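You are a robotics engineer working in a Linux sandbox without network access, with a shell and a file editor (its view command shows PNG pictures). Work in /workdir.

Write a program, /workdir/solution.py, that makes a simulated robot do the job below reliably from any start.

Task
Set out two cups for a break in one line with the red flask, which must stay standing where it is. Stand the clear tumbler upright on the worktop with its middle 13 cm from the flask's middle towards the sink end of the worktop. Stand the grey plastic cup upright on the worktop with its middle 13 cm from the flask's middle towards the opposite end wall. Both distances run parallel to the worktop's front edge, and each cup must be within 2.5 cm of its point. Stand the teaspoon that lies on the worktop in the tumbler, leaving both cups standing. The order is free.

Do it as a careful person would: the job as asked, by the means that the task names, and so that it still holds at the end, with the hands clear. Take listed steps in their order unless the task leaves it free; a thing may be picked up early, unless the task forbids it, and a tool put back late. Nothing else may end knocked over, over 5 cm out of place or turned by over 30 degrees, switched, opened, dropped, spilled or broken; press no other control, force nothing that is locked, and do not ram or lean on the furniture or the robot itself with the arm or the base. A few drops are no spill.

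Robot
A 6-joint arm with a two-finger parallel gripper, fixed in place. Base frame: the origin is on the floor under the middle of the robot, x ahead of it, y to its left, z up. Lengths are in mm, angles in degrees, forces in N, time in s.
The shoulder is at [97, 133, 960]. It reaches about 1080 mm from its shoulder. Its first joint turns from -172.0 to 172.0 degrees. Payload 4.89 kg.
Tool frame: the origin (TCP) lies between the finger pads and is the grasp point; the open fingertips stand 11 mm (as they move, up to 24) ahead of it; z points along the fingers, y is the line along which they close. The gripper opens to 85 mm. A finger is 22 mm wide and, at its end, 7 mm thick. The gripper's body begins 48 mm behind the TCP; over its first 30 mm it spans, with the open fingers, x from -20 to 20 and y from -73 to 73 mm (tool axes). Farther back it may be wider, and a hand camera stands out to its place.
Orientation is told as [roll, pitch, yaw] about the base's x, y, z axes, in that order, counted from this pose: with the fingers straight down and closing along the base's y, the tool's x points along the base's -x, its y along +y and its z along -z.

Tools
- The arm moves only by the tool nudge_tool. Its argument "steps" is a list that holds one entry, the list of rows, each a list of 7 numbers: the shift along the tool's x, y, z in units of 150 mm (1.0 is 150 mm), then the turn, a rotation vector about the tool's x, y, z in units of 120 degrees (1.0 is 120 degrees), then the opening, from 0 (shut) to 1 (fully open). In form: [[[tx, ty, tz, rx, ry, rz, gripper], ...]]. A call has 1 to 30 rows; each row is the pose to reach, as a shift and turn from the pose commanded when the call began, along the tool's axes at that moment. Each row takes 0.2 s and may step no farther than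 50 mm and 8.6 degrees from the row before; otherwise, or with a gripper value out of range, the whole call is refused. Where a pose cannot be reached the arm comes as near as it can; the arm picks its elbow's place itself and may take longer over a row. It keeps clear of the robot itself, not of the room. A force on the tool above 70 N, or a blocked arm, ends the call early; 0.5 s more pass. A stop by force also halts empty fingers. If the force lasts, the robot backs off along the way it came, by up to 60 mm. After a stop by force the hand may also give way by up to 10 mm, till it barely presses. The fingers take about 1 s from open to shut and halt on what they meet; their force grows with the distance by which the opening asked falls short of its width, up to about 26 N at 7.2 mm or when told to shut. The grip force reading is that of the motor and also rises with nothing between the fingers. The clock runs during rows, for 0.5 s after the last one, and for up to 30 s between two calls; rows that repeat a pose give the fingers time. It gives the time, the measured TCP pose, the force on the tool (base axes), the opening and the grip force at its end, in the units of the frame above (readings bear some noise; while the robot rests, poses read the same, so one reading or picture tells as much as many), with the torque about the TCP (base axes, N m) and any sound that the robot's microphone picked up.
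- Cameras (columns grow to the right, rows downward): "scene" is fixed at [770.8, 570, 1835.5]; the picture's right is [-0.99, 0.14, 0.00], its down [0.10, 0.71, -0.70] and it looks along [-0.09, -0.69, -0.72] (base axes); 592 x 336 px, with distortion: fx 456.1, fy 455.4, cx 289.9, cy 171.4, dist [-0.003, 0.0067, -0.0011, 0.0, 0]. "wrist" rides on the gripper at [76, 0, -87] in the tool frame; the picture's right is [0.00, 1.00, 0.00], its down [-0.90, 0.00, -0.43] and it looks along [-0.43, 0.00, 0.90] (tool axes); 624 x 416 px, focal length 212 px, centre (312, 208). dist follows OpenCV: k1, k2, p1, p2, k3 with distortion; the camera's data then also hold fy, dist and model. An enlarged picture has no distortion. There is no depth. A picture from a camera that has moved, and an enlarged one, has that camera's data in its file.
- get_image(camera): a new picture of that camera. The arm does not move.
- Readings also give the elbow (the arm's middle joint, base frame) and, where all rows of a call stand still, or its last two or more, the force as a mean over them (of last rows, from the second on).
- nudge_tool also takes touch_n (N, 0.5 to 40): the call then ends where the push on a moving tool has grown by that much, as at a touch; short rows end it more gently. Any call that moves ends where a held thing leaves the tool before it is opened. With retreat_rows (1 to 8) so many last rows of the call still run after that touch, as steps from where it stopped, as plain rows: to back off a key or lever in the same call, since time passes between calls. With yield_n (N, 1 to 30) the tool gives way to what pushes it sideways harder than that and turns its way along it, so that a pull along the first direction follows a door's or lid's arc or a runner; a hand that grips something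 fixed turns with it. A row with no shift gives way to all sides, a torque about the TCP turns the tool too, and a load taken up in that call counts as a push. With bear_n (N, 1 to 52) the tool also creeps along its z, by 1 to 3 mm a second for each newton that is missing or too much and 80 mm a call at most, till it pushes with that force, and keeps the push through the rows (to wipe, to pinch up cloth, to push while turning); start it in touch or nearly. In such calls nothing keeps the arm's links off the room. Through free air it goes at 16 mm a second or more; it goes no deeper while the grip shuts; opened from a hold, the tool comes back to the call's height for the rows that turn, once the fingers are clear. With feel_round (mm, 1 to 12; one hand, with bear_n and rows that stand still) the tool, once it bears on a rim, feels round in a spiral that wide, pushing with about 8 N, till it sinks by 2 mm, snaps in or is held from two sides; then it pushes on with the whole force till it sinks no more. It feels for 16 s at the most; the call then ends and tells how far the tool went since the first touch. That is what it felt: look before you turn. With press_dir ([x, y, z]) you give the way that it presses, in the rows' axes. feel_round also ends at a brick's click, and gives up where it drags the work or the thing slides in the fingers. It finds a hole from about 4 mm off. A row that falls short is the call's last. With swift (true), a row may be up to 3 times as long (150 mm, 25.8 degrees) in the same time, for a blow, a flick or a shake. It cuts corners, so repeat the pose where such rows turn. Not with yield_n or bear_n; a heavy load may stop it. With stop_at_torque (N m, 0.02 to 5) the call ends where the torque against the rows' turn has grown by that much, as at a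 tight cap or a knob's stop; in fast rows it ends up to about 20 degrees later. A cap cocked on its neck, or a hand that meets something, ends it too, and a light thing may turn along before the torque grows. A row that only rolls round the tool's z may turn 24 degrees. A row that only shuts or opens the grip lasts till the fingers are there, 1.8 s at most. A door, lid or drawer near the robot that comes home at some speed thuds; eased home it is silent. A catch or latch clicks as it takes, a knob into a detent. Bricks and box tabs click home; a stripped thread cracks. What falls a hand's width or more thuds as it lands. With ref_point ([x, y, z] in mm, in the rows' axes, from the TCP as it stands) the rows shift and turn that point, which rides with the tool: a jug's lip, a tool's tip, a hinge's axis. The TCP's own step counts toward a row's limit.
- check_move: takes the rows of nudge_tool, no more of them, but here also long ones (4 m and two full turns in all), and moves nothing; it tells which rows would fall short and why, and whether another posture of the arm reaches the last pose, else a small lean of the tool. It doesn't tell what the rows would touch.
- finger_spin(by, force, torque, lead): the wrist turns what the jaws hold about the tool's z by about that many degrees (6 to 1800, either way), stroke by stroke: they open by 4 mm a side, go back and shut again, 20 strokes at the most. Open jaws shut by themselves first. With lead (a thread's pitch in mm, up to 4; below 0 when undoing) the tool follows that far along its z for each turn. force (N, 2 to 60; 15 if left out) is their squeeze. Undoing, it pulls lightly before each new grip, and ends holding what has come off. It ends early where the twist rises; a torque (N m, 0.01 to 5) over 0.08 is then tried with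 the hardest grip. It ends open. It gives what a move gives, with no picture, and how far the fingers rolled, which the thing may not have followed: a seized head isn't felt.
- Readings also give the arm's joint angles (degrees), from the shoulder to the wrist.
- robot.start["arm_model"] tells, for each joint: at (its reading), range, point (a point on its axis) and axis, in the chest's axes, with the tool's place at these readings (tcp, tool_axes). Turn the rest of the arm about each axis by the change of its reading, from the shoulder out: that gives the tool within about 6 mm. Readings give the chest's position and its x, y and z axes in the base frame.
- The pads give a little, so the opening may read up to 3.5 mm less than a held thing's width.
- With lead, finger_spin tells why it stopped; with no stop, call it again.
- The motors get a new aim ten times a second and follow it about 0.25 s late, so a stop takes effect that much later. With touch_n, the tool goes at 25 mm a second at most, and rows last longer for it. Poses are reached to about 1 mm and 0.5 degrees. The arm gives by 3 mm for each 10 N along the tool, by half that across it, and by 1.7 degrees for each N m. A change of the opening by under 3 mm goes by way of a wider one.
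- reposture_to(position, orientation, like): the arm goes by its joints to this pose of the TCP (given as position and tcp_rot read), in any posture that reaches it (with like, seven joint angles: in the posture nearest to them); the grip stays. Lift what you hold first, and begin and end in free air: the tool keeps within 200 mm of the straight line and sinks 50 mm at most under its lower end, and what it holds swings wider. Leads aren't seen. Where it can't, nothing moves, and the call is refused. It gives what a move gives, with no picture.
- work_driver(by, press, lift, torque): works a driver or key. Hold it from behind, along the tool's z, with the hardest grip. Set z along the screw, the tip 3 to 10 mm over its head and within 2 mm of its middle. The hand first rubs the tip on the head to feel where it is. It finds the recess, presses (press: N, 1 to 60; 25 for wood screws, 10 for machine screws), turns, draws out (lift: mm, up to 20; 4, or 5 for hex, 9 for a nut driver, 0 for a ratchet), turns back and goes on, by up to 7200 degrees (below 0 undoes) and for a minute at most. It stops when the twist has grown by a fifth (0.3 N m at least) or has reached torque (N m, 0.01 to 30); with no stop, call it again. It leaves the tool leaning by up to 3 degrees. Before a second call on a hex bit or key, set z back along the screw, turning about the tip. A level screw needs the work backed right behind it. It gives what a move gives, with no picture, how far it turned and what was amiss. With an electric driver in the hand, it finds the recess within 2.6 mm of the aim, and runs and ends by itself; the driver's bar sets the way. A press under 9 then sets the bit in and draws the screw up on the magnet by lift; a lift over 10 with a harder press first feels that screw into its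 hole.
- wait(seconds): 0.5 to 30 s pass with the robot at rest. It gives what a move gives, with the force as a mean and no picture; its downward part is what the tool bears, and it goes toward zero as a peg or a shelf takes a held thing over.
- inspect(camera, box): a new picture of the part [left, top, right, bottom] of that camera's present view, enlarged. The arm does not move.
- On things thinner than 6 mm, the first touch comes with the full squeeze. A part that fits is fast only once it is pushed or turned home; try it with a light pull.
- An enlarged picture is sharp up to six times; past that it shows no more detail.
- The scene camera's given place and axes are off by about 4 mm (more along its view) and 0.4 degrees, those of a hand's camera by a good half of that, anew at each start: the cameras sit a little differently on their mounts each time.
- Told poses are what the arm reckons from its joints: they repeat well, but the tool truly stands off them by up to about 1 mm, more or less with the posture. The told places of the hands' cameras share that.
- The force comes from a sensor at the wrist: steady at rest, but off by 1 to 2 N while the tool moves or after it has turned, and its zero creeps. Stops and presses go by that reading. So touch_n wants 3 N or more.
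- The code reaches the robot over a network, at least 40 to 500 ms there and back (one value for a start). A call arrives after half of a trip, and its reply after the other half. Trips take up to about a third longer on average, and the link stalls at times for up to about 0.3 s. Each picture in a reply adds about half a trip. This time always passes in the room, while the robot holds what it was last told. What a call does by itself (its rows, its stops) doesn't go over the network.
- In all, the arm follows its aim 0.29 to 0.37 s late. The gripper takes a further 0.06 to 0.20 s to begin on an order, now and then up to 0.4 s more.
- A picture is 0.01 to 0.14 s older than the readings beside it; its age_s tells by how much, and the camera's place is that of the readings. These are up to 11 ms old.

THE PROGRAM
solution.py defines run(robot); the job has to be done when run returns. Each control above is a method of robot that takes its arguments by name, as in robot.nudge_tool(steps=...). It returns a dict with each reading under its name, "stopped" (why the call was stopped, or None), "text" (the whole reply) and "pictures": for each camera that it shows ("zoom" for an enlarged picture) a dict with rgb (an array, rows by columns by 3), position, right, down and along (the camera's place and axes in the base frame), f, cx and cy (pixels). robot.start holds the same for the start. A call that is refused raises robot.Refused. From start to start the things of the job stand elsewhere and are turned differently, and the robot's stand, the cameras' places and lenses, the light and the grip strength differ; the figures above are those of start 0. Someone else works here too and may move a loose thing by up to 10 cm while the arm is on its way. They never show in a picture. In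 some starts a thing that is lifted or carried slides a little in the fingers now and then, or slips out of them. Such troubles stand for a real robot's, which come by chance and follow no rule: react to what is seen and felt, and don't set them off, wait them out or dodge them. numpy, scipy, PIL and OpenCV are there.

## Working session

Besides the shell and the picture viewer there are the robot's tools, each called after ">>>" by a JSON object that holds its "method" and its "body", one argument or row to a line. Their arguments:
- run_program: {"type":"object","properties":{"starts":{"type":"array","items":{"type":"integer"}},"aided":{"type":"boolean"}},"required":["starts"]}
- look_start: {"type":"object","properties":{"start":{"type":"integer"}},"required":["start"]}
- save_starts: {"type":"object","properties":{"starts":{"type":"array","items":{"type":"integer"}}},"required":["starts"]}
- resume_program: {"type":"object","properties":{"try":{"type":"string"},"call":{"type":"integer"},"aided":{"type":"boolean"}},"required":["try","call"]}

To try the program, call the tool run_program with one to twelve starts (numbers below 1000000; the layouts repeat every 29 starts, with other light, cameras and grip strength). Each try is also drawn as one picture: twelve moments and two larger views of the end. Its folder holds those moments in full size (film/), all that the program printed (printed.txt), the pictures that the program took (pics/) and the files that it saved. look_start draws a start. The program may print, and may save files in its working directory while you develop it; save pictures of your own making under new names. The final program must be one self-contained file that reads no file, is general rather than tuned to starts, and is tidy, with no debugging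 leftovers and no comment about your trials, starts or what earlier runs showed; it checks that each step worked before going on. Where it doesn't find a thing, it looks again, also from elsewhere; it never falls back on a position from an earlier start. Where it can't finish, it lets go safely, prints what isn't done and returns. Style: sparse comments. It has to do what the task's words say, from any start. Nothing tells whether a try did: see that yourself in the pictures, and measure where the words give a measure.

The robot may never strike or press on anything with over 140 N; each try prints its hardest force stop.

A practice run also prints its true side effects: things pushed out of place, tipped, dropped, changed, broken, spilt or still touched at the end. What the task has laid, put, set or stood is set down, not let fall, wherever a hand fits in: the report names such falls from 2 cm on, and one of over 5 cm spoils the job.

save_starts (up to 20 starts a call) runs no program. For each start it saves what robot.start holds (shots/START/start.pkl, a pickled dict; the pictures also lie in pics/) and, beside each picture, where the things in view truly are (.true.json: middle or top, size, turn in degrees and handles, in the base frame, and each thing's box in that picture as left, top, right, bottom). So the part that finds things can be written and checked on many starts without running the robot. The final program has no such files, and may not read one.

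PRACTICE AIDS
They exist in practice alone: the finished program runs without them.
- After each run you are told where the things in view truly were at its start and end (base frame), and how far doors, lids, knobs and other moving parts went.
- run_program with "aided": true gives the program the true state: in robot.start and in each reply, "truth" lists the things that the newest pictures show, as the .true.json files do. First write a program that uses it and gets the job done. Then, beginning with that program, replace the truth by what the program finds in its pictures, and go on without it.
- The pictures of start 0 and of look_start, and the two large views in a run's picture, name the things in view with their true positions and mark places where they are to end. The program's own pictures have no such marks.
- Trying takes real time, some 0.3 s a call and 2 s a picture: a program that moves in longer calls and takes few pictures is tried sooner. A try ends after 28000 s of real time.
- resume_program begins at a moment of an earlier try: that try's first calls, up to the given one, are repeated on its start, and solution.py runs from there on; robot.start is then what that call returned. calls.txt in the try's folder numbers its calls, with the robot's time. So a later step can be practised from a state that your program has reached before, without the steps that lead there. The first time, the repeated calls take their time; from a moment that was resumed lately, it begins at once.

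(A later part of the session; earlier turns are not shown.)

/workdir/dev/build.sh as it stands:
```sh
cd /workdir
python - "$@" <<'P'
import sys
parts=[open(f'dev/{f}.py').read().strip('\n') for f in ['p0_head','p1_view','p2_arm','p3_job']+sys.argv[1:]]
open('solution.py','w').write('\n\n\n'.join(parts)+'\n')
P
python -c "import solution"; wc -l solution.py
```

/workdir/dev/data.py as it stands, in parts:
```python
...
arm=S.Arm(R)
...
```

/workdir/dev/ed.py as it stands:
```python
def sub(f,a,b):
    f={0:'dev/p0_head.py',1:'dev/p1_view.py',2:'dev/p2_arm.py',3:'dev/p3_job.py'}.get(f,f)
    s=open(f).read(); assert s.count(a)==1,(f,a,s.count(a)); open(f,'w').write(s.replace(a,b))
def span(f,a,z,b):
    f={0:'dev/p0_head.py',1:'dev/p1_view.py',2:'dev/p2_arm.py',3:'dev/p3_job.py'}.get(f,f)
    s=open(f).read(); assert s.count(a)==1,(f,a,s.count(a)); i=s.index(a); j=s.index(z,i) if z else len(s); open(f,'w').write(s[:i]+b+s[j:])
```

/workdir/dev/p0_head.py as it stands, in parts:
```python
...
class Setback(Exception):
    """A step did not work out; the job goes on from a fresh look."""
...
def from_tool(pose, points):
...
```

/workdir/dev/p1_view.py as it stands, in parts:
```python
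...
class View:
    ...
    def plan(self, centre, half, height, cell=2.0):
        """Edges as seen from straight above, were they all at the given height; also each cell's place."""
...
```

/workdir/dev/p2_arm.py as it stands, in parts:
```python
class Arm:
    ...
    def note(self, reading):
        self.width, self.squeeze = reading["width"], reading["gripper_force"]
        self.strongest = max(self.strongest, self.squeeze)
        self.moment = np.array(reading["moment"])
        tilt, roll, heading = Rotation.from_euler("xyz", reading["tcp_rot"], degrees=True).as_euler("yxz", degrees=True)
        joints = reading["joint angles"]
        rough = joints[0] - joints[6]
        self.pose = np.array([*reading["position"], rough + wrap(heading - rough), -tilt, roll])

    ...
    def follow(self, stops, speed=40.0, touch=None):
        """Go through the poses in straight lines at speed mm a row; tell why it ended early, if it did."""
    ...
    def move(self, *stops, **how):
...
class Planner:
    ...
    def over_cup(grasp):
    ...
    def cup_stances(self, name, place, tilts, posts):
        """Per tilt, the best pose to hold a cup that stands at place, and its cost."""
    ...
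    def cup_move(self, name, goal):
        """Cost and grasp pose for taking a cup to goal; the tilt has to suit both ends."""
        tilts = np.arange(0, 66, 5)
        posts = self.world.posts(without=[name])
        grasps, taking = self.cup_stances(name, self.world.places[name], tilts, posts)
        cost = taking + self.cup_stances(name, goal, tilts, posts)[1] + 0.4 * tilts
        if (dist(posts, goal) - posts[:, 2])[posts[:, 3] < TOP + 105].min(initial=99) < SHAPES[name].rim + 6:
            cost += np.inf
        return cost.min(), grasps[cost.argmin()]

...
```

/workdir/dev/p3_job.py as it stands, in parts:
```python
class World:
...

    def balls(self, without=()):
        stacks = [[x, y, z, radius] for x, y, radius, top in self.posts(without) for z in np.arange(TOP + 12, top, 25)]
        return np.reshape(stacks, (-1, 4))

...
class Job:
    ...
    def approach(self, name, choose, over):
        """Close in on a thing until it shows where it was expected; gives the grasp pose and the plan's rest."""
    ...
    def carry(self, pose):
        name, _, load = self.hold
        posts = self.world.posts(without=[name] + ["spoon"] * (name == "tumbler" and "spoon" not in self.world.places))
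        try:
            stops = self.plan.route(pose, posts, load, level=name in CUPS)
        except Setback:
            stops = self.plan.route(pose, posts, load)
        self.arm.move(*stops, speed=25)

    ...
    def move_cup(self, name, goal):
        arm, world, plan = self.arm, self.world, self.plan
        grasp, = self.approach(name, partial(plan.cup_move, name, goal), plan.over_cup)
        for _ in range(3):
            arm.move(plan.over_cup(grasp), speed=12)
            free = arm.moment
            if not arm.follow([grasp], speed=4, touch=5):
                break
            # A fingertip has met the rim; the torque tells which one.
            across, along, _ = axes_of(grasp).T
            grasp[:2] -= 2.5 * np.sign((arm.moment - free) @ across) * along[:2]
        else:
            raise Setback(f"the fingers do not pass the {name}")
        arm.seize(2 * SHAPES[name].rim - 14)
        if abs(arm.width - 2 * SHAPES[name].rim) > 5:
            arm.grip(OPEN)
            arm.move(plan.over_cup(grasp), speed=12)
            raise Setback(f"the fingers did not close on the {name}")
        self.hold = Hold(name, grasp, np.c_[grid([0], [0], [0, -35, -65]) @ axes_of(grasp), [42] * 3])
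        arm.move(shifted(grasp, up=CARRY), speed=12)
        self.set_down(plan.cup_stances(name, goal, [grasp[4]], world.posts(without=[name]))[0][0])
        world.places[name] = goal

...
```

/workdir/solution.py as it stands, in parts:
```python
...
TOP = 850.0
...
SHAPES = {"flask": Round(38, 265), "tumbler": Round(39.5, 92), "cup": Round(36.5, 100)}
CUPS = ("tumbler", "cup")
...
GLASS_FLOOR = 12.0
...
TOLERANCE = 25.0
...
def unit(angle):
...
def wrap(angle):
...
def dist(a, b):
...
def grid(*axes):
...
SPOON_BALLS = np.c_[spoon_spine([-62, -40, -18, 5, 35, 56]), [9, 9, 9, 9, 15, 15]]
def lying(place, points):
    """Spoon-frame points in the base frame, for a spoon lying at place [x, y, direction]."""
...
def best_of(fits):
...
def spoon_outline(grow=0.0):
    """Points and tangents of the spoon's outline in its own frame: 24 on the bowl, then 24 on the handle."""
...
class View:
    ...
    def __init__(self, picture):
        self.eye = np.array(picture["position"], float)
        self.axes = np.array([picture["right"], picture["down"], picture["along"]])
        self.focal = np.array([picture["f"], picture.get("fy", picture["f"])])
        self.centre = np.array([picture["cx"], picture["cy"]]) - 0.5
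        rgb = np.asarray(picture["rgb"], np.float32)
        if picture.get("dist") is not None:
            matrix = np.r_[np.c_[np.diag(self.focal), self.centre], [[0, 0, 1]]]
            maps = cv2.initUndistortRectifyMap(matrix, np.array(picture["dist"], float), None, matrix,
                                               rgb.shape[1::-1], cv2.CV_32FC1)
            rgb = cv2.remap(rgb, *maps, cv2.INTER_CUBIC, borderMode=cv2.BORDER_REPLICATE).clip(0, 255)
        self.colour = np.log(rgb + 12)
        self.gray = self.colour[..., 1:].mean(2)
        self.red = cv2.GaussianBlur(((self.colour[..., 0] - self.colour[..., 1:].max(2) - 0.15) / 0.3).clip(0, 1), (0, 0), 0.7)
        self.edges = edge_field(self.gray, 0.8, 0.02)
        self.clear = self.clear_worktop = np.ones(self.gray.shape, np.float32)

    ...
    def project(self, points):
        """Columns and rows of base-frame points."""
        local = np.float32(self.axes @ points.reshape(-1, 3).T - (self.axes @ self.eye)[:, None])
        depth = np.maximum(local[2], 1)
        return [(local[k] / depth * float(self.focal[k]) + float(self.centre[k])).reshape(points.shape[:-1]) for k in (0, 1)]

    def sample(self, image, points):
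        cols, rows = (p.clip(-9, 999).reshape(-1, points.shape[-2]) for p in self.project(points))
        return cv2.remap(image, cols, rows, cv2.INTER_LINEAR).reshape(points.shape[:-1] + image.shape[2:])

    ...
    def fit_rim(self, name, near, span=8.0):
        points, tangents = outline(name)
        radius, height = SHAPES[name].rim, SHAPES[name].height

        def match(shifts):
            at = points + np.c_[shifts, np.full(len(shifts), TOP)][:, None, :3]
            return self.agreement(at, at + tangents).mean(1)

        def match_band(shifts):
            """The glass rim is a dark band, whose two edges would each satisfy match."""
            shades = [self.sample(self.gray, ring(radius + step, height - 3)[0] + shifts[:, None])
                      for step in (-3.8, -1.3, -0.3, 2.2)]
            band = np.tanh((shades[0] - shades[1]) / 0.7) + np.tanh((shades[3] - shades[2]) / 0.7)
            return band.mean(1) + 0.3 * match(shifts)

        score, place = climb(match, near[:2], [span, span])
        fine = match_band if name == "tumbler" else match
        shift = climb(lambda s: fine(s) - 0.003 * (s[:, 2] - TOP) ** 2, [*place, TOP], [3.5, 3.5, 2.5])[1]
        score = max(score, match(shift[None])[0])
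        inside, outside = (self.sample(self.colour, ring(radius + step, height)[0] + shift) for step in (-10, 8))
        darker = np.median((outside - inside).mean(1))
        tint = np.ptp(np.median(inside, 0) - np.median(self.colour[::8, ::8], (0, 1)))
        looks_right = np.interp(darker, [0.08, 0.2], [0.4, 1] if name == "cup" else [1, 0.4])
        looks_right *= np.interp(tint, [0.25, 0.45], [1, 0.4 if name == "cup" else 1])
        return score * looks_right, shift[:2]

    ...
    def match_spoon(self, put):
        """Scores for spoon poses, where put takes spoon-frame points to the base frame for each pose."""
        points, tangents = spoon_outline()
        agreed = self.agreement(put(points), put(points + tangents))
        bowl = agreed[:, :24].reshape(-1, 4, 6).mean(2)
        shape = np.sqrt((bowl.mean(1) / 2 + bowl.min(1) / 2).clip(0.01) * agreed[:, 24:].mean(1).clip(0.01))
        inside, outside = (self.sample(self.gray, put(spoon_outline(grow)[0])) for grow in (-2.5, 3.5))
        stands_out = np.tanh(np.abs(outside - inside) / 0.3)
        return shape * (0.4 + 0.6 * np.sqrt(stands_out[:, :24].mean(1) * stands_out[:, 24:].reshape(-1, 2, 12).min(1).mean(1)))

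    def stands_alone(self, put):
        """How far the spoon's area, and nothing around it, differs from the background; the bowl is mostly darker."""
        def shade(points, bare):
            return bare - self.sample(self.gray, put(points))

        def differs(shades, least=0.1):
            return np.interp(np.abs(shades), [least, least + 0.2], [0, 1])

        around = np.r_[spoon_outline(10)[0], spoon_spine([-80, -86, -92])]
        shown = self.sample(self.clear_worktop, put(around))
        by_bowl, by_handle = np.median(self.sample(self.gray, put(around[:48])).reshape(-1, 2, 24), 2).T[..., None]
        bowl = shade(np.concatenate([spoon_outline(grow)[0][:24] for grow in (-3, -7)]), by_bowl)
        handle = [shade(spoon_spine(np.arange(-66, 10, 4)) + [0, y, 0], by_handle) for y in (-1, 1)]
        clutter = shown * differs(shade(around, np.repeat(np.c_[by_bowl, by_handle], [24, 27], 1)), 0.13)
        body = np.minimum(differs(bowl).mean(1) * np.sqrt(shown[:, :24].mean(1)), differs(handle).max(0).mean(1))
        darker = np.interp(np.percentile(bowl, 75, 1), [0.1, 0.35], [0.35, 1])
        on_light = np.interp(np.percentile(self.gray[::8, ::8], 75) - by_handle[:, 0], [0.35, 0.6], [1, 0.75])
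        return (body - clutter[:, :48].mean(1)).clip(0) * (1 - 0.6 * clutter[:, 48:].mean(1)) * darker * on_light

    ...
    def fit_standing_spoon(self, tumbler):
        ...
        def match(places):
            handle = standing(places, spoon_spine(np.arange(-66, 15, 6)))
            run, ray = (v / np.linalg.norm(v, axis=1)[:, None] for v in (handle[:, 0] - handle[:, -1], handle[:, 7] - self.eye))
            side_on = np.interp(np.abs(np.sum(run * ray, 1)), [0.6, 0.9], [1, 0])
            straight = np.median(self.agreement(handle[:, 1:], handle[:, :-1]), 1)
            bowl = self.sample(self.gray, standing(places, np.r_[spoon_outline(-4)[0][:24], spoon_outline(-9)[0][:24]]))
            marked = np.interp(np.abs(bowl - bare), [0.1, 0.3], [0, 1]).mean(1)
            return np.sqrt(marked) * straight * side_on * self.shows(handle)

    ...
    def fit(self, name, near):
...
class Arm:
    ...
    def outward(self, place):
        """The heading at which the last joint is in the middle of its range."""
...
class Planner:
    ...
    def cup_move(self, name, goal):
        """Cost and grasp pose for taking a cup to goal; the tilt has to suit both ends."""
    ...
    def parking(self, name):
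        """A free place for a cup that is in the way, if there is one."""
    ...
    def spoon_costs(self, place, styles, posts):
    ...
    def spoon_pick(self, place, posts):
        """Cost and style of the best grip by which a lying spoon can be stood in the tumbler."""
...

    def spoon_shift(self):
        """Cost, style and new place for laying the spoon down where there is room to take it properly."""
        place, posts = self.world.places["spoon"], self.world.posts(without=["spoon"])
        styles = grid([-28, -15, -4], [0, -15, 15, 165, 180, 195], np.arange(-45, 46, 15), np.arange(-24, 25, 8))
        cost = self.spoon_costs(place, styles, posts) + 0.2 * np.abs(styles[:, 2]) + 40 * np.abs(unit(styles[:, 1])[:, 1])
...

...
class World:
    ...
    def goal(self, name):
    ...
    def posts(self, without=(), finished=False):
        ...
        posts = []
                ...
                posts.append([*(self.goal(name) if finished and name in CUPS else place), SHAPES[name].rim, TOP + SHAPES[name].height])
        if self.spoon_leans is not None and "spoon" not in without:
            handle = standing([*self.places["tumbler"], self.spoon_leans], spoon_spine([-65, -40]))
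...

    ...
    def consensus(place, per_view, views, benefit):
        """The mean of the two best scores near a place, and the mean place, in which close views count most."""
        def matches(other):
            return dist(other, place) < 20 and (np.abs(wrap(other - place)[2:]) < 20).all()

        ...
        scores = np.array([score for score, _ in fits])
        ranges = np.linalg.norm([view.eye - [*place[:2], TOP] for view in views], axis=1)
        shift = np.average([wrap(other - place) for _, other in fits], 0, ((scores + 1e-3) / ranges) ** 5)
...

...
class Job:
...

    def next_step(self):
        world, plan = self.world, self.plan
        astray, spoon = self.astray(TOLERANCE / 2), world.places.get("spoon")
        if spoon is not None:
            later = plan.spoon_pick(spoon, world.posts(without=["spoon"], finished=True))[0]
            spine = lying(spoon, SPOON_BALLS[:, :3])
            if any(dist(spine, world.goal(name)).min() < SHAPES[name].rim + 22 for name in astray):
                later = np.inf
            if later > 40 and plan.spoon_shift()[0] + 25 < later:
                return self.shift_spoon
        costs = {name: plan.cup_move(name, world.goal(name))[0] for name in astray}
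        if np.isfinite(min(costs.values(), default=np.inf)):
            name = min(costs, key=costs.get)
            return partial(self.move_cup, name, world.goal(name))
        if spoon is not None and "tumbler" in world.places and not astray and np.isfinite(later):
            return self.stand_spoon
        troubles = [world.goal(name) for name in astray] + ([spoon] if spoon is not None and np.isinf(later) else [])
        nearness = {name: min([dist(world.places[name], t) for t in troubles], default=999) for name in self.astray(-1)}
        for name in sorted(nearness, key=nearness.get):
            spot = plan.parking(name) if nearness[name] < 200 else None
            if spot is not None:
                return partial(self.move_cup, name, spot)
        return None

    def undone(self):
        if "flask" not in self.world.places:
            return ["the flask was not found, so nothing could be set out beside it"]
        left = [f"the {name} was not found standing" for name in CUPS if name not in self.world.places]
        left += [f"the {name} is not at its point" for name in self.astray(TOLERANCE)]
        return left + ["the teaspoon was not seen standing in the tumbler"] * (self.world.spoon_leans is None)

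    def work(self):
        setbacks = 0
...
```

```bash
cd /workdir && PYTHONPATH=dev python - <<'E'
from ed import *
span(3,"        grasp, = self.approach(name","        else:\n            raise Setback(f\"the fingers do not pass",'''        aim, = self.approach(name, partial(plan.cup_move, name, goal), plan.over_cup)
        for aside in (0, 2.5, -2.5):
            grasp = np.r_[from_tool(aim, [0, aside, 0]), aim[3:]]
            arm.move(plan.over_cup(grasp), speed=12)
            if not arm.follow([grasp], speed=4, touch=5):
                break
''')
sub(2,'''        self.moment = np.array(reading["moment"])
''','')
E
grep -n moment dev/p*.py; cat dev/mc.py; grep -E "STEP|APPROACHED" runs/011_start66/trace.txt | tail -5 | cut -c1-200
```

```text
from data import *
import time,collections
mode,N=sys.argv[1],int(sys.argv[2]); F=S.unit([45,-45])
DEP=[368,390,490,200,361,571,525,319,297,291,403,319,298,245,452,473,326,361,235]
def setup(s):
    st=pickle.load(open(f'shots/{s}/start.pkl','rb'))
    class Rb: start=st; Refused=KeyboardInterrupt
    j=S.Job(Rb); w=j.world
    T={t['name']:t for f in glob.glob(f'shots/{s}/pics/*.true.json') for t in json.load(open(f))['things']}
    for k,n in NAMES.items(): w.places[n]=np.array(T[k]['centre'][:2]+[T[k]['yaw']]*(n=='spoon'))
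    w.frame=F; w.origin=w.places['flask']-DEP[s]*F[1]
    u=min(-210,(w.places['cup']-w.origin)@F[0]-70); w.rack=w.origin+np.array([u-210,257])@F
    return j
def ok(w,n):
    P=w.posts([n]); me=w.posts([m for m in w.places if m!=n])
    return (S.dist(me[:,None],P)-P[:,2]-me[:,2:3]).min()>2 and (w.depth(me)-me[:,2]).min()>5 and (w.depth(me)+me[:,2]).max()<630 and (w.from_rack(me[:,:3]*[1,1,0])-me[:,2]).min()>3
C=collections.Counter()
for i in (range(N) if len(sys.argv)<4 else map(int,sys.argv[3:])):
    rng=np.random.default_rng(i); s=i%19; j=setup(s); w,pl,a=j.world,j.plan,j.arm; t=time.time()
    if mode=='drop':
        for n in S.CUPS: w.places[n]=w.goal(n)
        while 1:
            w.places['spoon']=np.r_[w.goal('tumbler')+(rng.normal(size=2)*60+[-30,-70])@F,rng.uniform(0,360)]
            if ok(w,'spoon'): break
    elif mode=='move':
        n=rng.choice(['spoon','spoon','cup','tumbler']); p=w.places[n].copy()
        while 1:
            w.places[n][:2]=p[:2]+rng.uniform(50,100)*S.unit(rng.uniform(0,360))
            if ok(w,n): break
    rel={n:[*(F@(p[:2]-w.places['flask'])).round().astype(int).tolist(),*S.wrap(p[2:]-45).round().tolist()] for n,p in w.places.items() if n!='flask' and(mode!='drop' or n=='spoon')}
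    def mv(*st,**k): a.pose=np.array(st[-1])
    a.move=mv; seq=[]
    def grip(g): a.gap=a.width=g
    try:
        for k in range(9):
            grip(85); j.go(pl.viewpoint(np.mean([p[:2] for p in w.places.values()],0)))
            step=j.next_step()
            if step is None: break
            if isinstance(step,S.partial) and step.func==j.move_cup:
                n,goal=step.args; c,g=pl.cup_move(n,goal); seq.append(f"{n[0]}{'P' if S.dist(goal,w.goal(n))>1 else ''}{c:.0f}/{g[4]:.0f}")
                j.go(pl.hover(pl.over_cup(g),0)); mv(S.shifted(g,up=32)); grip(75)
                j.hold=S.Hold(n,g,np.c_[S.grid([0],[0],[0,-35,-65])@S.axes_of(g),[42]*3]); p=pl.cup_stances(n,goal,[g[4]],w.posts([n]))[0][0]
                j.carry(S.shifted(p,up=32)); w.places[n]=goal; mv(pl.over_cup(p))
            elif step.__name__=='drag_spoon':
                c,g,d=pl.spoon_drag(); seq.append(f'drag{c:.0f}'); grip(0); j.go(pl.over_spoon(g)); w.places['spoon']=w.places['spoon']+[*d,0]; g[:2]+=d; mv(pl.over_spoon(g))
            else:
                sp=w.places['spoon']; r=pl.spoon_shift() if step==j.shift_spoon else pl.spoon_pick(sp,w.posts(['spoon'])); seq.append(f'{step.__name__[:5]}{r[0]:.0f}{r[1].astype(int).tolist()}')
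                g=pl.spoon_grasps(sp,r[1][None])[0]; grip(26); j.go(pl.over_spoon(g)); grip(8)
                j.hold=S.Hold('spoon',g,np.c_[(S.lying(sp,S.SPOON_BALLS[:,:3])-g[:3])@S.axes_of(g)*[1,0,1],S.SPOON_BALLS[:,3]])
                if step==j.shift_spoon: j.carry(pl.over_spoon(pl.spoon_grasps(r[2],r[1][None])[0])); w.places['spoon']=r[2]
                else:
                    c,p=pl.spoon_stance(pl.grip_of(r[1])); seq.append(f'{c:.0f}/{p[4]:.0f}')
                    if np.isinf(c): raise S.Setback('stance')
                    j.carry(S.shifted(p,up=105)); del w.places['spoon']; w.spoon_leans=p[3]+180; mv(pl.clear_of_spoon(p))
        res=';'.join(j.undone())[:30]
    except S.Setback as e: res=str(e)
    C[res]+=1
    if res or mode=='plain' or len(sys.argv)>3 or len(seq)>5: print(i,rel if mode!='plain' else '',' '.join(seq).replace(', ',','),'|',res,round(time.time()-t))
print(C)
STEP move:tumbler(park) {'flask': ([561, -548], 2.7), 'tumbler': ([619, -426], 0.1), 'cup': ([466, -643], 0.8)} rack [-210.   95.] 44.94760939565711 305.8767320920104
APPROACHED (array([ 619. , -426. ,  927. ,  -48.1,    5. ,    0. ]),)
STEP move:tumbler {'flask': ([562, -548], 3.6), 'tumbler': ([424, -387], 0.7), 'cup': ([467, -643], 1.1)} rack [-210.   95.] 44.94760939565711 306.72730743687936
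APPROACHED (array([ 422.7, -386.7,  927. ,  -51. ,   10. ,    0. ]),)
STEP None {'flask': ([561, -548], 2.6), 'tumbler': ([654, -457], 0.5), 'cup': ([467, -642], 0.5)} rack [-210.   95.] 44.94760939565711 305.73178426617693
```

```bash
cd /workdir && export OMP_NUM_THREADS=1 OPENBLAS_NUM_THREADS=1 && PYTHONPATH=dev python - <<'E'
from ed import *
sub(3,'''    def balls(self, without=()):''','''    def left_behind(self, name):
        """The posts that stay where they are when the named thing is carried off."""
        return self.posts(without=[name] + ["spoon"] * (name == "tumbler" and self.spoon_leans is not None))

    def balls(self, without=()):''')
sub(3,'''self.world.posts(without=[name] + ["spoon"] * (name == "tumbler" and "spoon" not in self.world.places))''','self.world.left_behind(name)')
sub(3,'''[grasp[4]], world.posts(without=[name]))''','''[grasp[4]], world.left_behind(name))''')
sub(2,'''        posts = self.world.posts(without=[name])
        grasps, taking = self.cup_stances(name, self.world.places[name], tilts, posts)
''','''        grasps, taking = self.cup_stances(name, self.world.places[name], tilts, self.world.posts(without=[name]))
        posts = self.world.left_behind(name)
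''')
E
(python dev/mc.py move 152 > dev/mc_move.txt 2>&1; python dev/mc.py drop 114 > dev/mc_drop.txt 2>&1); cut -c1-230 dev/mc_move.txt dev/mc_drop.txt
```

```text
Still running in the background as job /tmp/bash_jobs.1000/0f576d817876 (pid 4254).
```

```bash
cd /workdir && cut -c1-260 dev/mc_move.txt dev/mc_drop.txt
```

```text
Counter({'': 152})
41 {'spoon': [26, -54, 0.0]} tP14/10 t14/10 tP14/10 t14/10 tP14/10 t14/10 tP14/10 t14/10 tP14/10 | the tumbler is not at its poin 12
Counter({'': 113, 'the tumbler is not at its poin': 1})
```

```bash
cd /workdir && export OMP_NUM_THREADS=1 OPENBLAS_NUM_THREADS=1 && PYTHONPATH=dev python - <<'E'
from ed import *
sub(2,'''    def spoon_shift(self):''','''    def spoon_shift(self, without=()):''')
sub(2,'''        place, posts = self.world.places["spoon"], self.world.posts(without=["spoon"])''','''        place, posts = self.world.places["spoon"], self.world.posts(without=["spoon", *without])''')
span(3,"    def next_step(self):","    def undone",'''    def next_step(self):
        world, plan = self.world, self.plan
        astray, spoon = self.astray(TOLERANCE / 2), world.places.get("spoon")
        blocked = [world.goal(name) for name in astray]
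        if spoon is not None:
            picking = plan.spoon_pick(spoon, world.posts(without=["spoon"], finished=True))[0]
            spine = lying(spoon, SPOON_BALLS[:, :3])
            if any(dist(spine, world.goal(name)).min() < SHAPES[name].rim + 22 for name in astray):
                picking = np.inf
            if picking > 40 and plan.spoon_shift()[0] + 25 < picking:
                return self.shift_spoon
            if np.isfinite(picking) and "tumbler" in world.places and not astray:
                return self.stand_spoon
            if np.isinf(picking) and np.isfinite(plan.spoon_shift(without=CUPS)[0]):
                blocked.append(spoon)
        costs = {name: plan.cup_move(name, world.goal(name))[0] for name in astray}
        if np.isfinite(min(costs.values(), default=np.inf)):
            name = min(costs, key=costs.get)
            return partial(self.move_cup, name, world.goal(name))
        return self.clearing_step(blocked) if blocked else None

    def clearing_step(self, blocked):
        """A step that puts a cup aside, the nearer to one of the blocked places the better."""
        places = self.world.places
        cups = [(min(dist(places[name], place) for place in blocked), name) for name in CUPS if name in places]
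        for distance, name in sorted(cups):
            spot = self.plan.parking(name) if distance < 200 else None
            if spot is not None:
                return partial(self.move_cup, name, spot)
        return None

''')
E
python dev/mc.py drop 1 41 42; bash dev/build.sh; awk 'length>120{print FNR": "$0}' solution.py; python -m pyflakes solution.py 2>&1 | head
```

```text
41 {'spoon': [26, -54, 0.0]}  | the teaspoon was not seen stan 1
42 {'spoon': [118, -132, -96.0]} stand1[-18,0,20,0] 9/57 |  1
Counter({'the teaspoon was not seen stan': 1, '': 1})
1135 solution.py
178:         self.red = cv2.GaussianBlur(((self.colour[..., 0] - self.colour[..., 1:].max(2) - 0.15) / 0.3).clip(0, 1), (0, 0), 0.7)
197:         return [(local[k] / depth * float(self.focal[k]) + float(self.centre[k])).reshape(points.shape[:-1]) for k in (0, 1)]
283:         return shape * (0.4 + 0.6 * np.sqrt(stands_out[:, :24].mean(1) * stands_out[:, 24:].reshape(-1, 2, 12).min(1).mean(1)))
322:             run, ray = (v / np.linalg.norm(v, axis=1)[:, None] for v in (handle[:, 0] - handle[:, -1], handle[:, 7] - self.eye))
593:         tilt, turn, aside, ahead = grid([0, 10, 20, 30], [0, -25, 25], [0, -90, 90, -200, 200], [0, -70, 70, -150, 150, 250]).T
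617:         poses = grid([place[0]], [place[1]], [TOP + SHAPES[name].height - 17], self.arm.outward(place) + turns, tilts, [0])
681:         cost = self.spoon_costs(place, styles, posts) + 0.2 * np.abs(styles[:, 2]) + 40 * np.abs(unit(styles[:, 1])[:, 1])
702:         poses = np.c_[centre - 0.5 * lean[:, None] * unit(heading), 0 * turn + TOP + GLASS_FLOOR, heading, tilt, 0 * turn]
782:                 posts += [[*point[:2], radius, TOP + 14] for point, radius in zip(lying(place, SPOON_BALLS[:, :3]), SPOON_BALLS[:, 3])]
784:                 posts.append([*(self.goal(name) if finished and name in CUPS else place), SHAPES[name].rim, TOP + SHAPES[name].height])
802:         return self.origin + grid(np.arange(along.min() + 30, along.max() - 30, 30), np.arange(65, 480, 30)) @ self.frame
810:         fits = [max([(0.0, place)] + [fit for fit in seen if matches(fit[1])], key=lambda fit: fit[0]) for seen in per_view]
1135:     print("Not done: " + "; ".join(undone) if undone else "Both cups are set out and the teaspoon stands in the tumbler.")
python3.13: No module named pyflakes
```

```bash
cd /workdir && export OMP_NUM_THREADS=1 OPENBLAS_NUM_THREADS=1 && PYTHONPATH=dev python - <<'E'
from ed import *
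span(1,"        self.red = cv2.Gauss","        self.edges =",'''        redness = self.colour[..., 0] - self.colour[..., 1:].max(2)
        self.red = cv2.GaussianBlur(((redness - 0.15) / 0.3).clip(0, 1), (0, 0), 0.7)
''')
span(1,"        depth = np.maximum(local[2], 1)","\n    def sample",'''        pixels = local[:2] / np.maximum(local[2], 1) * np.float32(self.focal)[:, None] + np.float32(self.centre)[:, None]
        return pixels.reshape((2,) + points.shape[:-1])
'''.replace(" * np.float32(self.focal)[:, None] + np.float32(self.centre)[:, None]\n        return pixels"," * np.float32(self.focal)[:, None]\n        return (pixels + np.float32(self.centre)[:, None])"))
span(1,"        inside, outside = (self.sample(self.gray, put(spoon_outline(grow)[0]))","\n    def stands_alone",'''        inner, outer = (self.sample(self.gray, put(spoon_outline(grow)[0])) for grow in (-2.5, 3.5))
        contrast = np.tanh(np.abs(outer - inner) / 0.3)
        stands_out = np.sqrt(contrast[:, :24].mean(1) * contrast[:, 24:].reshape(-1, 2, 12).min(1).mean(1))
        return shape * (0.4 + 0.6 * stands_out)
''')
sub(1,"        inside, outside = (self.sample(self.colour, ring","        inner, outer = (self.sample(self.colour, ring")
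sub(1,"np.median((outside - inside).mean(1))","np.median((outer - inner).mean(1))")
sub(1,"np.median(inside, 0)","np.median(inner, 0)")
span(1,"            run, ray = (v /","            straight =",'''            stem, ray = handle[:, 0] - handle[:, -1], handle[:, 7] - self.eye
            end_on = np.abs(np.sum(stem * ray, 1)) / np.linalg.norm(stem, axis=1) / np.linalg.norm(ray, axis=1)
''')
sub(1,"straight * side_on * self.shows","straight * np.interp(end_on, [0.6, 0.9], [1, 0]) * self.shows")
sub(2,"grid([0, 10, 20, 30], [0, -25, 25], [0, -90, 90, -200, 200], [0, -70, 70, -150, 150, 250]).T","grid([0, 10, 20, 30], [0, -25, 25],\n                                        [0, -90, 90, -200, 200], [0, -70, 70, -150, 150, 250]).T")
sub(2,"        poses = grid([place[0]], [place[1]], [TOP + SHAPES[name].height - 17], self.arm.outward(place) + turns, tilts, [0])","        level = TOP + SHAPES[name].height - 17\n        poses = grid([place[0]], [place[1]], [level], self.arm.outward(place) + turns, tilts, [0])")
sub(2,"        cost = self.spoon_costs(place, styles, posts) + 0.2 * np.abs(styles[:, 2]) + 40 * np.abs(unit(styles[:, 1])[:, 1])","        cost = self.spoon_costs(place, styles, posts)\n        cost += 0.2 * np.abs(styles[:, 2]) + 40 * np.abs(unit(styles[:, 1])[:, 1])")
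sub(2,"        poses = np.c_[centre - 0.5 * lean[:, None] * unit(heading), 0 * turn + TOP + GLASS_FLOOR, heading, tilt, 0 * turn]","        foot = centre - 0.5 * lean[:, None] * unit(heading)\n        poses = np.c_[foot, 0 * turn + TOP + GLASS_FLOOR, heading, tilt, 0 * turn]")
span(3,'''                posts += [[*point[:2], radius, TOP + 14]''','        if self.spoon_leans is not None and "spoon" not in without','''                points = lying(place, SPOON_BALLS[:, :3])
                posts += [[x, y, radius, TOP + 14] for (x, y, _), radius in zip(points, SPOON_BALLS[:, 3])]
            elif name not in without:
                x, y = self.goal(name) if finished and name in CUPS else place
                posts.append([x, y, SHAPES[name].rim, TOP + SHAPES[name].height])
''')
sub(3,"        return self.origin + grid(np.arange(along.min() + 30, along.max() - 30, 30), np.arange(65, 480, 30)) @ self.frame","        offsets = grid(np.arange(along.min() + 30, along.max() - 30, 30), np.arange(65, 480, 30))\n        return self.origin + offsets @ self.frame")
span(3,"        def matches(other):","        ranges =",'''        def agreeing(seen):
            same = [(score, other) for score, other in seen if dist(other, place) < 20]
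            return [(0.0, place)] + [fit for fit in same if (np.abs(wrap(fit[1] - place)) < 20).all()]

        fits = [best_of(agreeing(seen)) for seen in per_view]
        scores = np.array([score for score, _ in fits])
''')
sub(3,'''    print("Not done: " + "; ".join(undone) if undone else "Both cups are set out and the teaspoon stands in the tumbler.")''','''    print("Not done: " + "; ".join(undone) if undone else "Both cups are set out, with the teaspoon in the tumbler.")''')
E
bash dev/build.sh; awk 'length>120{print FNR": "$0}' solution.py; cp solution.py dev/old/solution_v1.py
python - <<'E'
import re,ast
s=open('/workdir/solution.py').read()
for n in set(re.findall(r'def (\w+)',s)+re.findall(r'^([A-Z_]+) =',s,re.M)+re.findall(r'self\.(\w+)',s)):
    if len(re.findall(r'\b'+n+r'\b',s))<2: print('unused',n)
E
python dev/ev12.py 'runs/010_start7[0-3]'
```

```text
1145 solution.py
unused run
('cup', 'appr') 8 score [0.94 0.95 0.96] mean [0.05 0.26] sd [0.7  0.71] max [1.16 1.19]
('cup', 'surv') 23 score [0.61 0.88 0.97] mean [0.81 0.04] sd [1.21 1.52] max [4.95 4.5 ]
('flask', 'surv') 25 score [0.65 0.72 0.93] mean [3.21 0.37] sd [2.58 1.16] max [10.55  3.05]
('spoon', 'appr') 10 score [0.65 0.71 0.83] mean [-1.15  0.5 ] sd [2.72 2.61] max [6.3  4.28]
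('spoon', 'surv') 16 score [0.56 0.59 0.75] mean [0.22 0.01] sd [2.27 1.4 ] max [6.56 2.48]
('tumbler', 'appr') 8 score [0.82 0.87 0.95] mean [-1.18  0.09] sd [0.17 0.25] max [1.41 0.53]
('tumbler', 'surv') 21 score [0.57 0.74 0.88] mean [0.27 0.88] sd [2.5  0.84] max [8.31 2.77]
```

>>> {"method": "run_program", "body": {
  "starts": [19,20,21,22,23,24,25,26,27,28]
}}

```text
start 19: the program ran to its end; ended at 163 s after 64 calls; force stops 0; side effects: none; picture: runs/012_start19/film.png
truly, at the start (base frame, mm): tumbler middle [864.0, -88.0, 896.0], turned 110.0 degrees; right worktop top [472.0, -713.0, 850.0], turned -135.0 degrees; plastic cup middle [750.0, -303.0, 900.0], turned -138.0 degrees; teaspoon middle [610.0, -154.0, 857.0], turned -64.0 degrees; vacuum flask middle [851.0, -339.0, 976.0], turned -135.0 degrees; dish rack middle [397.0, -650.0, 913.0], turned -135.0 degrees
truly, at the end (base frame, mm): tumbler middle [948.0, -252.0, 896.0], turned 53.0 degrees; right worktop top [472.0, -713.0, 850.0], turned -135.0 degrees; plastic cup middle [764.0, -434.0, 900.0], turned -114.0 degrees; teaspoon middle [960.0, -257.0, 917.0], turned 150.0 degrees; vacuum flask middle [851.0, -339.0, 976.0], turned -135.0 degrees; flask cup middle [851.0, -339.0, 1082.0], turned -135.0 degrees
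Both cups are set out, with the teaspoon in the tumbler.

start 20: the program ran to its end; ended at 138 s after 58 calls; force stops 0; side effects: none; picture: runs/012_start20/film.png
truly, at the start (base frame, mm): tumbler middle [723.0, -46.0, 896.0], turned -77.0 degrees; plastic cup middle [577.0, -375.0, 900.0], turned -151.0 degrees; teaspoon middle [656.0, -318.0, 857.0], turned 150.0 degrees; vacuum flask middle [878.0, -345.0, 976.0], turned -135.0 degrees
truly, at the end (base frame, mm): tumbler middle [976.0, -262.0, 896.0], turned -133.0 degrees; plastic cup middle [790.0, -442.0, 900.0], turned -103.0 degrees; teaspoon middle [986.0, -271.0, 917.0], turned 134.0 degrees; vacuum flask middle [878.0, -345.0, 976.0], turned -135.0 degrees; flask cup middle [878.0, -345.0, 1082.0], turned -135.0 degrees
Both cups are set out, with the teaspoon in the tumbler.

start 21: the program ran to its end; ended at 336 s after 125 calls; force stops 0; side effects: none; picture: runs/012_start21/film.png
truly, at the start (base frame, mm): tumbler middle [672.0, -74.0, 896.0], turned 96.0 degrees; right worktop top [402.0, -783.0, 850.0], turned -135.0 degrees; plastic cup middle [533.0, -489.0, 900.0], turned 116.0 degrees; teaspoon middle [679.0, -307.0, 857.0], turned -31.0 degrees; vacuum flask middle [833.0, -486.0, 976.0], turned -135.0 degrees; dish rack middle [277.0, -770.0, 913.0], turned -135.0 degrees
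truly, at the end (base frame, mm): tumbler middle [927.0, -397.0, 896.0], turned 4.0 degrees; right worktop top [402.0, -783.0, 850.0], turned -135.0 degrees; plastic cup middle [743.0, -577.0, 900.0], turned 164.0 degrees; teaspoon middle [938.0, -403.0, 917.0], turned 151.0 degrees; vacuum flask middle [833.0, -486.0, 976.0], turned -135.0 degrees; flask cup middle [833.0, -486.0, 1082.0], turned -135.0 degrees
Setback: the held thing slipped out of the fingers
Setback: the held thing slipped out of the fingers
Setback: the held thing slipped out of the fingers
Setback: the held thing slipped out of the fingers
Both cups are set out, with the teaspoon in the tumbler.

start 22: the program ran to its end; ended at 175 s after 68 calls; force stops 0; side effects: none; picture: runs/012_start22/film.png
truly, at the start (base frame, mm): tumbler middle [449.0, -168.0, 896.0], turned 123.0 degrees; plastic cup middle [307.0, -564.0, 900.0], turned -170.0 degrees; teaspoon middle [363.0, -325.0, 857.0], turned -155.0 degrees; glass top [449.0, -168.0, 862.0], turned 123.0 degrees; vacuum flask middle [682.0, -528.0, 976.0], turned -135.0 degrees; flask cup middle [682.0, -528.0, 1082.0], turned -135.0 degrees
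truly, at the end (base frame, mm): tumbler middle [775.0, -439.0, 896.0], turned 83.0 degrees; plastic cup middle [591.0, -621.0, 900.0], turned -180.0 degrees; teaspoon middle [780.0, -451.0, 917.0], turned 114.0 degrees; glass top [775.0, -439.0, 862.0], turned 83.0 degrees; vacuum flask middle [682.0, -528.0, 976.0], turned -135.0 degrees; flask cup middle [682.0, -528.0, 1082.0], turned -135.0 degrees
Both cups are set out, with the teaspoon in the tumbler.

start 23: the program ran to its end; ended at 192 s after 67 calls; force stops 0; side effects: none; picture: runs/012_start23/film.png
truly, at the start (base frame, mm): tumbler middle [782.0, -232.0, 896.0], turned -17.0 degrees; right worktop top [402.0, -783.0, 850.0], turned -135.0 degrees; plastic cup middle [586.0, -527.0, 900.0], turned -57.0 degrees; teaspoon middle [627.0, -122.0, 857.0], turned -91.0 degrees; glass top [782.0, -232.0, 862.0], turned -17.0 degrees; vacuum flask middle [815.0, -544.0, 976.0], turned -135.0 degrees; flask cup middle [815.0, -544.0, 1082.0], turned -135.0 degrees
truly, at the end (base frame, mm): tumbler middle [908.0, -453.0, 896.0], turned -66.0 degrees; right worktop top [402.0, -783.0, 850.0], turned -135.0 degrees; plastic cup middle [724.0, -636.0, 900.0], turned -13.0 degrees; teaspoon middle [917.0, -461.0, 917.0], turned 141.0 degrees; vacuum flask middle [815.0, -544.0, 976.0], turned -135.0 degrees; flask cup middle [815.0, -544.0, 1082.0], turned -135.0 degrees
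Both cups are set out, with the teaspoon in the tumbler.

start 24: the program ran to its end; ended at 149 s after 54 calls; force stops 0; side effects: none; picture: runs/012_start24/film.png
truly, at the start (base frame, mm): tumbler middle [828.0, -139.0, 896.0], turned 50.0 degrees; right worktop top [437.0, -748.0, 850.0], turned -135.0 degrees; plastic cup middle [424.0, -345.0, 900.0], turned -100.0 degrees; teaspoon middle [591.0, -184.0, 857.0], turned -141.0 degrees; vacuum flask middle [645.0, -332.0, 976.0], turned -135.0 degrees
truly, at the end (base frame, mm): tumbler middle [738.0, -242.0, 896.0], turned 89.0 degrees; right worktop top [437.0, -748.0, 850.0], turned -135.0 degrees; plastic cup middle [552.0, -427.0, 900.0], turned -124.0 degrees; teaspoon middle [744.0, -254.0, 917.0], turned 119.0 degrees; vacuum flask middle [645.0, -332.0, 976.0], turned -135.0 degrees; flask cup middle [645.0, -332.0, 1082.0], turned -135.0 degrees
Both cups are set out, with the teaspoon in the tumbler.

start 25: the program ran to its end; ended at 134 s after 60 calls; force stops 0; side effects: none; picture: runs/012_start25/film.png
truly, at the start (base frame, mm): tumbler middle [757.0, -243.0, 896.0], turned 34.0 degrees; plastic cup middle [506.0, -397.0, 900.0], turned 118.0 degrees; teaspoon middle [464.0, -279.0, 857.0], turned 62.0 degrees; glass top [757.0, -243.0, 862.0], turned 34.0 degrees; vacuum flask middle [844.0, -325.0, 976.0], turned -135.0 degrees; flask cup middle [844.0, -325.0, 1082.0], turned -135.0 degrees
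truly, at the end (base frame, mm): tumbler middle [941.0, -235.0, 896.0], turned -10.0 degrees; right worktop top [437.0, -748.0, 850.0], turned -135.0 degrees; plastic cup middle [755.0, -422.0, 900.0], turned 172.0 degrees; teaspoon middle [951.0, -242.0, 917.0], turned 145.0 degrees; glass top [941.0, -235.0, 862.0], turned -10.0 degrees; vacuum flask middle [844.0, -325.0, 976.0], turned -135.0 degrees; flask cup middle [844.0, -325.0, 1082.0], turned -135.0 degrees
Both cups are set out, with the teaspoon in the tumbler.

start 26: the program ran to its end; ended at 146 s after 61 calls; force stops 0; side effects: none; picture: runs/012_start26/film.png
truly, at the start (base frame, mm): tumbler middle [699.0, -175.0, 896.0], turned 127.0 degrees; right worktop top [437.0, -748.0, 850.0], turned -135.0 degrees; plastic cup middle [516.0, -431.0, 900.0], turned -68.0 degrees; teaspoon middle [638.0, -345.0, 857.0], turned 103.0 degrees; glass top [699.0, -175.0, 862.0], turned 127.0 degrees; vacuum flask middle [866.0, -352.0, 976.0], turned -135.0 degrees; flask cup middle [866.0, -352.0, 1082.0], turned -135.0 degrees
truly, at the end (base frame, mm): tumbler middle [959.0, -263.0, 896.0], turned 88.0 degrees; right worktop top [437.0, -748.0, 850.0], turned -135.0 degrees; plastic cup middle [774.0, -448.0, 900.0], turned -14.0 degrees; teaspoon middle [969.0, -271.0, 917.0], turned 143.0 degrees; glass top [959.0, -263.0, 862.0], turned 88.0 degrees; vacuum flask middle [866.0, -352.0, 976.0], turned -135.0 degrees; flask cup middle [866.0, -352.0, 1082.0], turned -135.0 degrees
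Both cups are set out, with the teaspoon in the tumbler.

start 27: the program ran to its end; ended at 157 s after 59 calls; force stops 0; side effects: none; picture: runs/012_start27/film.png
truly, at the start (base frame, mm): tumbler middle [759.0, -132.0, 896.0], turned -11.0 degrees; plastic cup middle [588.0, -421.0, 900.0], turned 152.0 degrees; teaspoon middle [639.0, -241.0, 857.0], turned -24.0 degrees; glass top [759.0, -132.0, 862.0], turned -11.0 degrees; vacuum flask middle [802.0, -470.0, 976.0], turned -135.0 degrees
truly, at the end (base frame, mm): tumbler middle [896.0, -382.0, 896.0], turned -65.0 degrees; right worktop top [402.0, -783.0, 850.0], turned -135.0 degrees; plastic cup middle [711.0, -564.0, 900.0], turned -157.0 degrees; teaspoon middle [906.0, -390.0, 917.0], turned 137.0 degrees; glass top [896.0, -382.0, 862.0], turned -65.0 degrees; vacuum flask middle [802.0, -470.0, 976.0], turned -135.0 degrees; flask cup middle [802.0, -470.0, 1082.0], turned -135.0 degrees
Both cups are set out, with the teaspoon in the tumbler.

start 28: the program ran to its end; ended at 350 s after 149 calls; force stops 0; side effects: none; picture: runs/012_start28/film.png
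truly, at the start (base frame, mm): tumbler middle [690.0, -174.0, 896.0], turned 71.0 degrees; right worktop top [437.0, -677.0, 850.0], turned -135.0 degrees; plastic cup middle [529.0, -492.0, 900.0], turned 119.0 degrees; teaspoon middle [642.0, -314.0, 857.0], turned -10.0 degrees; glass top [690.0, -174.0, 862.0], turned 71.0 degrees; vacuum flask middle [956.0, -334.0, 976.0], turned -135.0 degrees; dish rack middle [257.0, -719.0, 913.0], turned -135.0 degrees
truly, at the end (base frame, mm): tumbler middle [1052.0, -248.0, 896.0], turned 77.0 degrees; right worktop top [437.0, -677.0, 850.0], turned -135.0 degrees; plastic cup middle [867.0, -429.0, 900.0], turned -87.0 degrees; teaspoon middle [1059.0, -259.0, 917.0], turned 135.0 degrees; glass top [1052.0, -248.0, 862.0], turned 77.0 degrees; vacuum flask middle [956.0, -334.0, 976.0], turned -135.0 degrees; flask cup middle [956.0, -334.0, 1082.0], turned -135.0 degrees
Setback: something is under the cup
Setback: the held thing slipped out of the fingers
Setback: the held thing slipped out of the fingers
Setback: the held thing slipped out of the fingers
Setback: the held thing slipped out of the fingers
Both cups are set out, with the teaspoon in the tumbler.
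```

View /workdir/runs/012_start28/film.png

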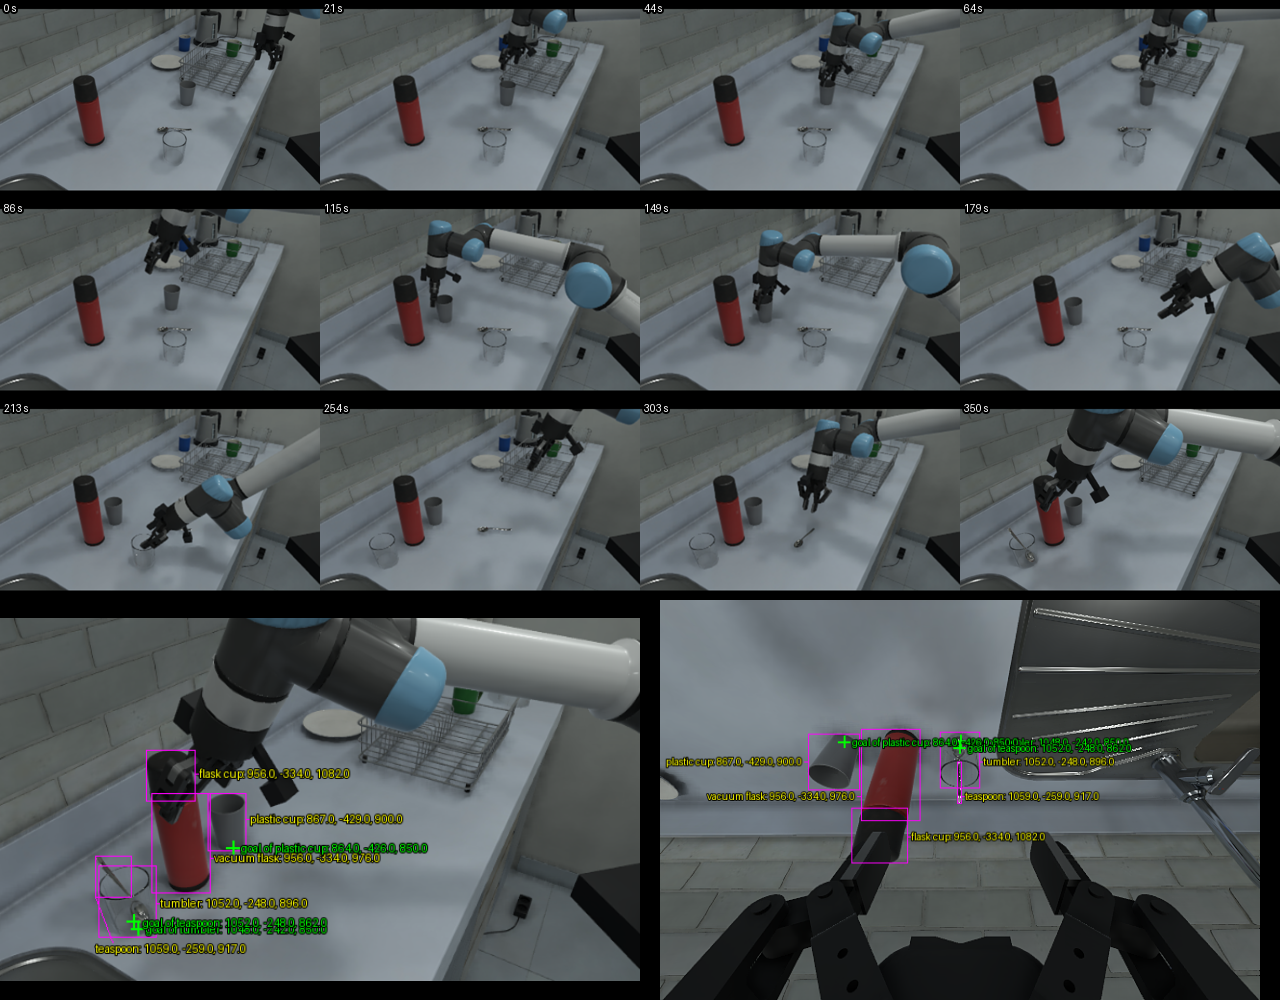

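```bash
cd /workdir && ls runs/012_start28 | head; cut -c1-220 runs/012_start28/calls.txt | sed -n 8,34p
```

```text
calls.txt
film
film.png
pics
printed.txt
solution.py
8 20.8 s nudge_tool
9 21.0 s get_image
10 23.3 s nudge_tool
11 23.5 s get_image
12 25.4 s nudge_tool
13 28.7 s nudge_tool
14 30.8 s nudge_tool
15 32.8 s nudge_tool
16 37.2 s nudge_tool
17 38.6 s nudge_tool
18 39.9 s nudge_tool
19 44.3 s nudge_tool
20 45.6 s nudge_tool
21 46.8 s nudge_tool
22 48.0 s nudge_tool
23 49.6 s nudge_tool
24 51.8 s nudge_tool
25 54.7 s nudge_tool
26 58.0 s nudge_tool
27 58.1 s get_image
28 63.6 s nudge_tool
29 63.7 s get_image
30 66.1 s nudge_tool
31 66.3 s get_image
32 68.2 s nudge_tool
33 71.7 s nudge_tool
34 73.7 s nudge_tool
```

```bash
cd /workdir && cat > solution.py <<'E'
import cv2
def run(robot):
    s=robot.start
    print(s['text'][:900])
    r=robot.get_image(camera='scene'); print([(t['name'],t['centre'],t['tilt']) for t in r['truth'] if 'plastic' in t['name']])
    robot.get_image(camera='wrist')
E
```

```text
(no output)
```

>>> {"method": "resume_program", "body": {
  "try": "012_start28",
  "call": 16,
  "aided": true
}}

```text
start 28: the program ran to its end; ended at 38 s after 2 calls; force stops 0; side effects: beaker is still touched; picture: runs/013_start28/film.png
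truly, at the start (base frame, mm): tumbler middle [690.0, -174.0, 896.0], turned 71.0 degrees; right worktop top [437.0, -677.0, 850.0], turned -135.0 degrees; plastic cup middle [529.0, -492.0, 900.0], turned 119.0 degrees; teaspoon middle [642.0, -314.0, 857.0], turned -10.0 degrees; glass top [690.0, -174.0, 862.0], turned 71.0 degrees; vacuum flask middle [956.0, -334.0, 976.0], turned -135.0 degrees; dish rack middle [257.0, -719.0, 913.0], turned -135.0 degrees
truly, at the end (base frame, mm): tumbler middle [690.0, -174.0, 896.0], turned 71.0 degrees; right worktop top [437.0, -677.0, 850.0], turned -135.0 degrees; plastic cup middle [868.0, -431.0, 902.0], turned 174.0 degrees; teaspoon middle [642.0, -314.0, 857.0], turned -10.0 degrees; vacuum flask middle [956.0, -334.0, 976.0], turned -135.0 degrees; flask cup middle [956.0, -334.0, 1082.0], turned -135.0 degrees
clock: 37.2
position: [866.2, -430.2, 967.1]
tcp_rot: [-0.1, -10.2, -6.7]
ft_force: [1.6, -1.7, -1.7]
moment: [0.26, 0.26, 0.05]
width: 71.8
gripper_force: 36.4
joint angles: [-37.9, 61.6, 0.0, 24.3, 94.7, 84.9, -30.8]
elbow: [359.0, -224.0, 1161.9]
joints allow a turn about the tool's z of: [200.0, -140.0]
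chest position: [-0.1, 0.0, 959.9]
chest axes: [[1.0, 0.0, 0.0], [0.0, 1.0, 0.0], [0.0, 0.0, 1.0]]
[('plastic cup', [868.0, -431.0, 902.0], 1)]
```

>>> {"method": "resume_program", "body": {
  "try": "012_start28",
  "call": 18,
  "aided": true
}}

```text
start 28: the program ran to its end; ended at 40 s after 2 calls; force stops 0; side effects: beaker is still touched; picture: runs/014_start28/film.png
truly, at the start (base frame, mm): tumbler middle [690.0, -174.0, 896.0], turned 71.0 degrees; right worktop top [437.0, -677.0, 850.0], turned -135.0 degrees; plastic cup middle [529.0, -492.0, 900.0], turned 119.0 degrees; teaspoon middle [642.0, -314.0, 857.0], turned -10.0 degrees; glass top [690.0, -174.0, 862.0], turned 71.0 degrees; vacuum flask middle [956.0, -334.0, 976.0], turned -135.0 degrees; dish rack middle [257.0, -719.0, 913.0], turned -135.0 degrees
truly, at the end (base frame, mm): tumbler middle [690.0, -174.0, 896.0], turned 71.0 degrees; right worktop top [437.0, -677.0, 850.0], turned -135.0 degrees; plastic cup middle [868.0, -431.0, 900.0], turned 174.0 degrees; teaspoon middle [642.0, -314.0, 857.0], turned -10.0 degrees; vacuum flask middle [956.0, -334.0, 976.0], turned -135.0 degrees; flask cup middle [956.0, -334.0, 1082.0], turned -135.0 degrees
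clock: 39.9
position: [865.9, -430.2, 965.0]
tcp_rot: [-0.1, -10.2, -6.7]
ft_force: [0.3, 0.4, 0.1]
moment: [-0.07, -0.02, -0.02]
width: 71.8
gripper_force: 36.4
joint angles: [-37.9, 61.4, 0.0, 24.9, 95.1, 84.9, -30.8]
elbow: [359.0, -224.0, 1162.9]
joints allow a turn about the tool's z of: [200.0, -140.0]
chest position: [-0.1, 0.0, 959.9]
chest axes: [[1.0, 0.0, 0.0], [0.0, 1.0, 0.0], [0.0, 0.0, 1.0]]
stopped in row 3: the force on the tool changed by as much as was asked; the commanded pose now lies on the row's line, as far along as the tool got
[('plastic cup', [868.0, -431.0, 900.0], 1)]
```

```bash
cd /workdir && bash dev/build.sh && cmp solution.py dev/old/solution_v1.py && echo restored
```

```text
1145 solution.py
restored
```

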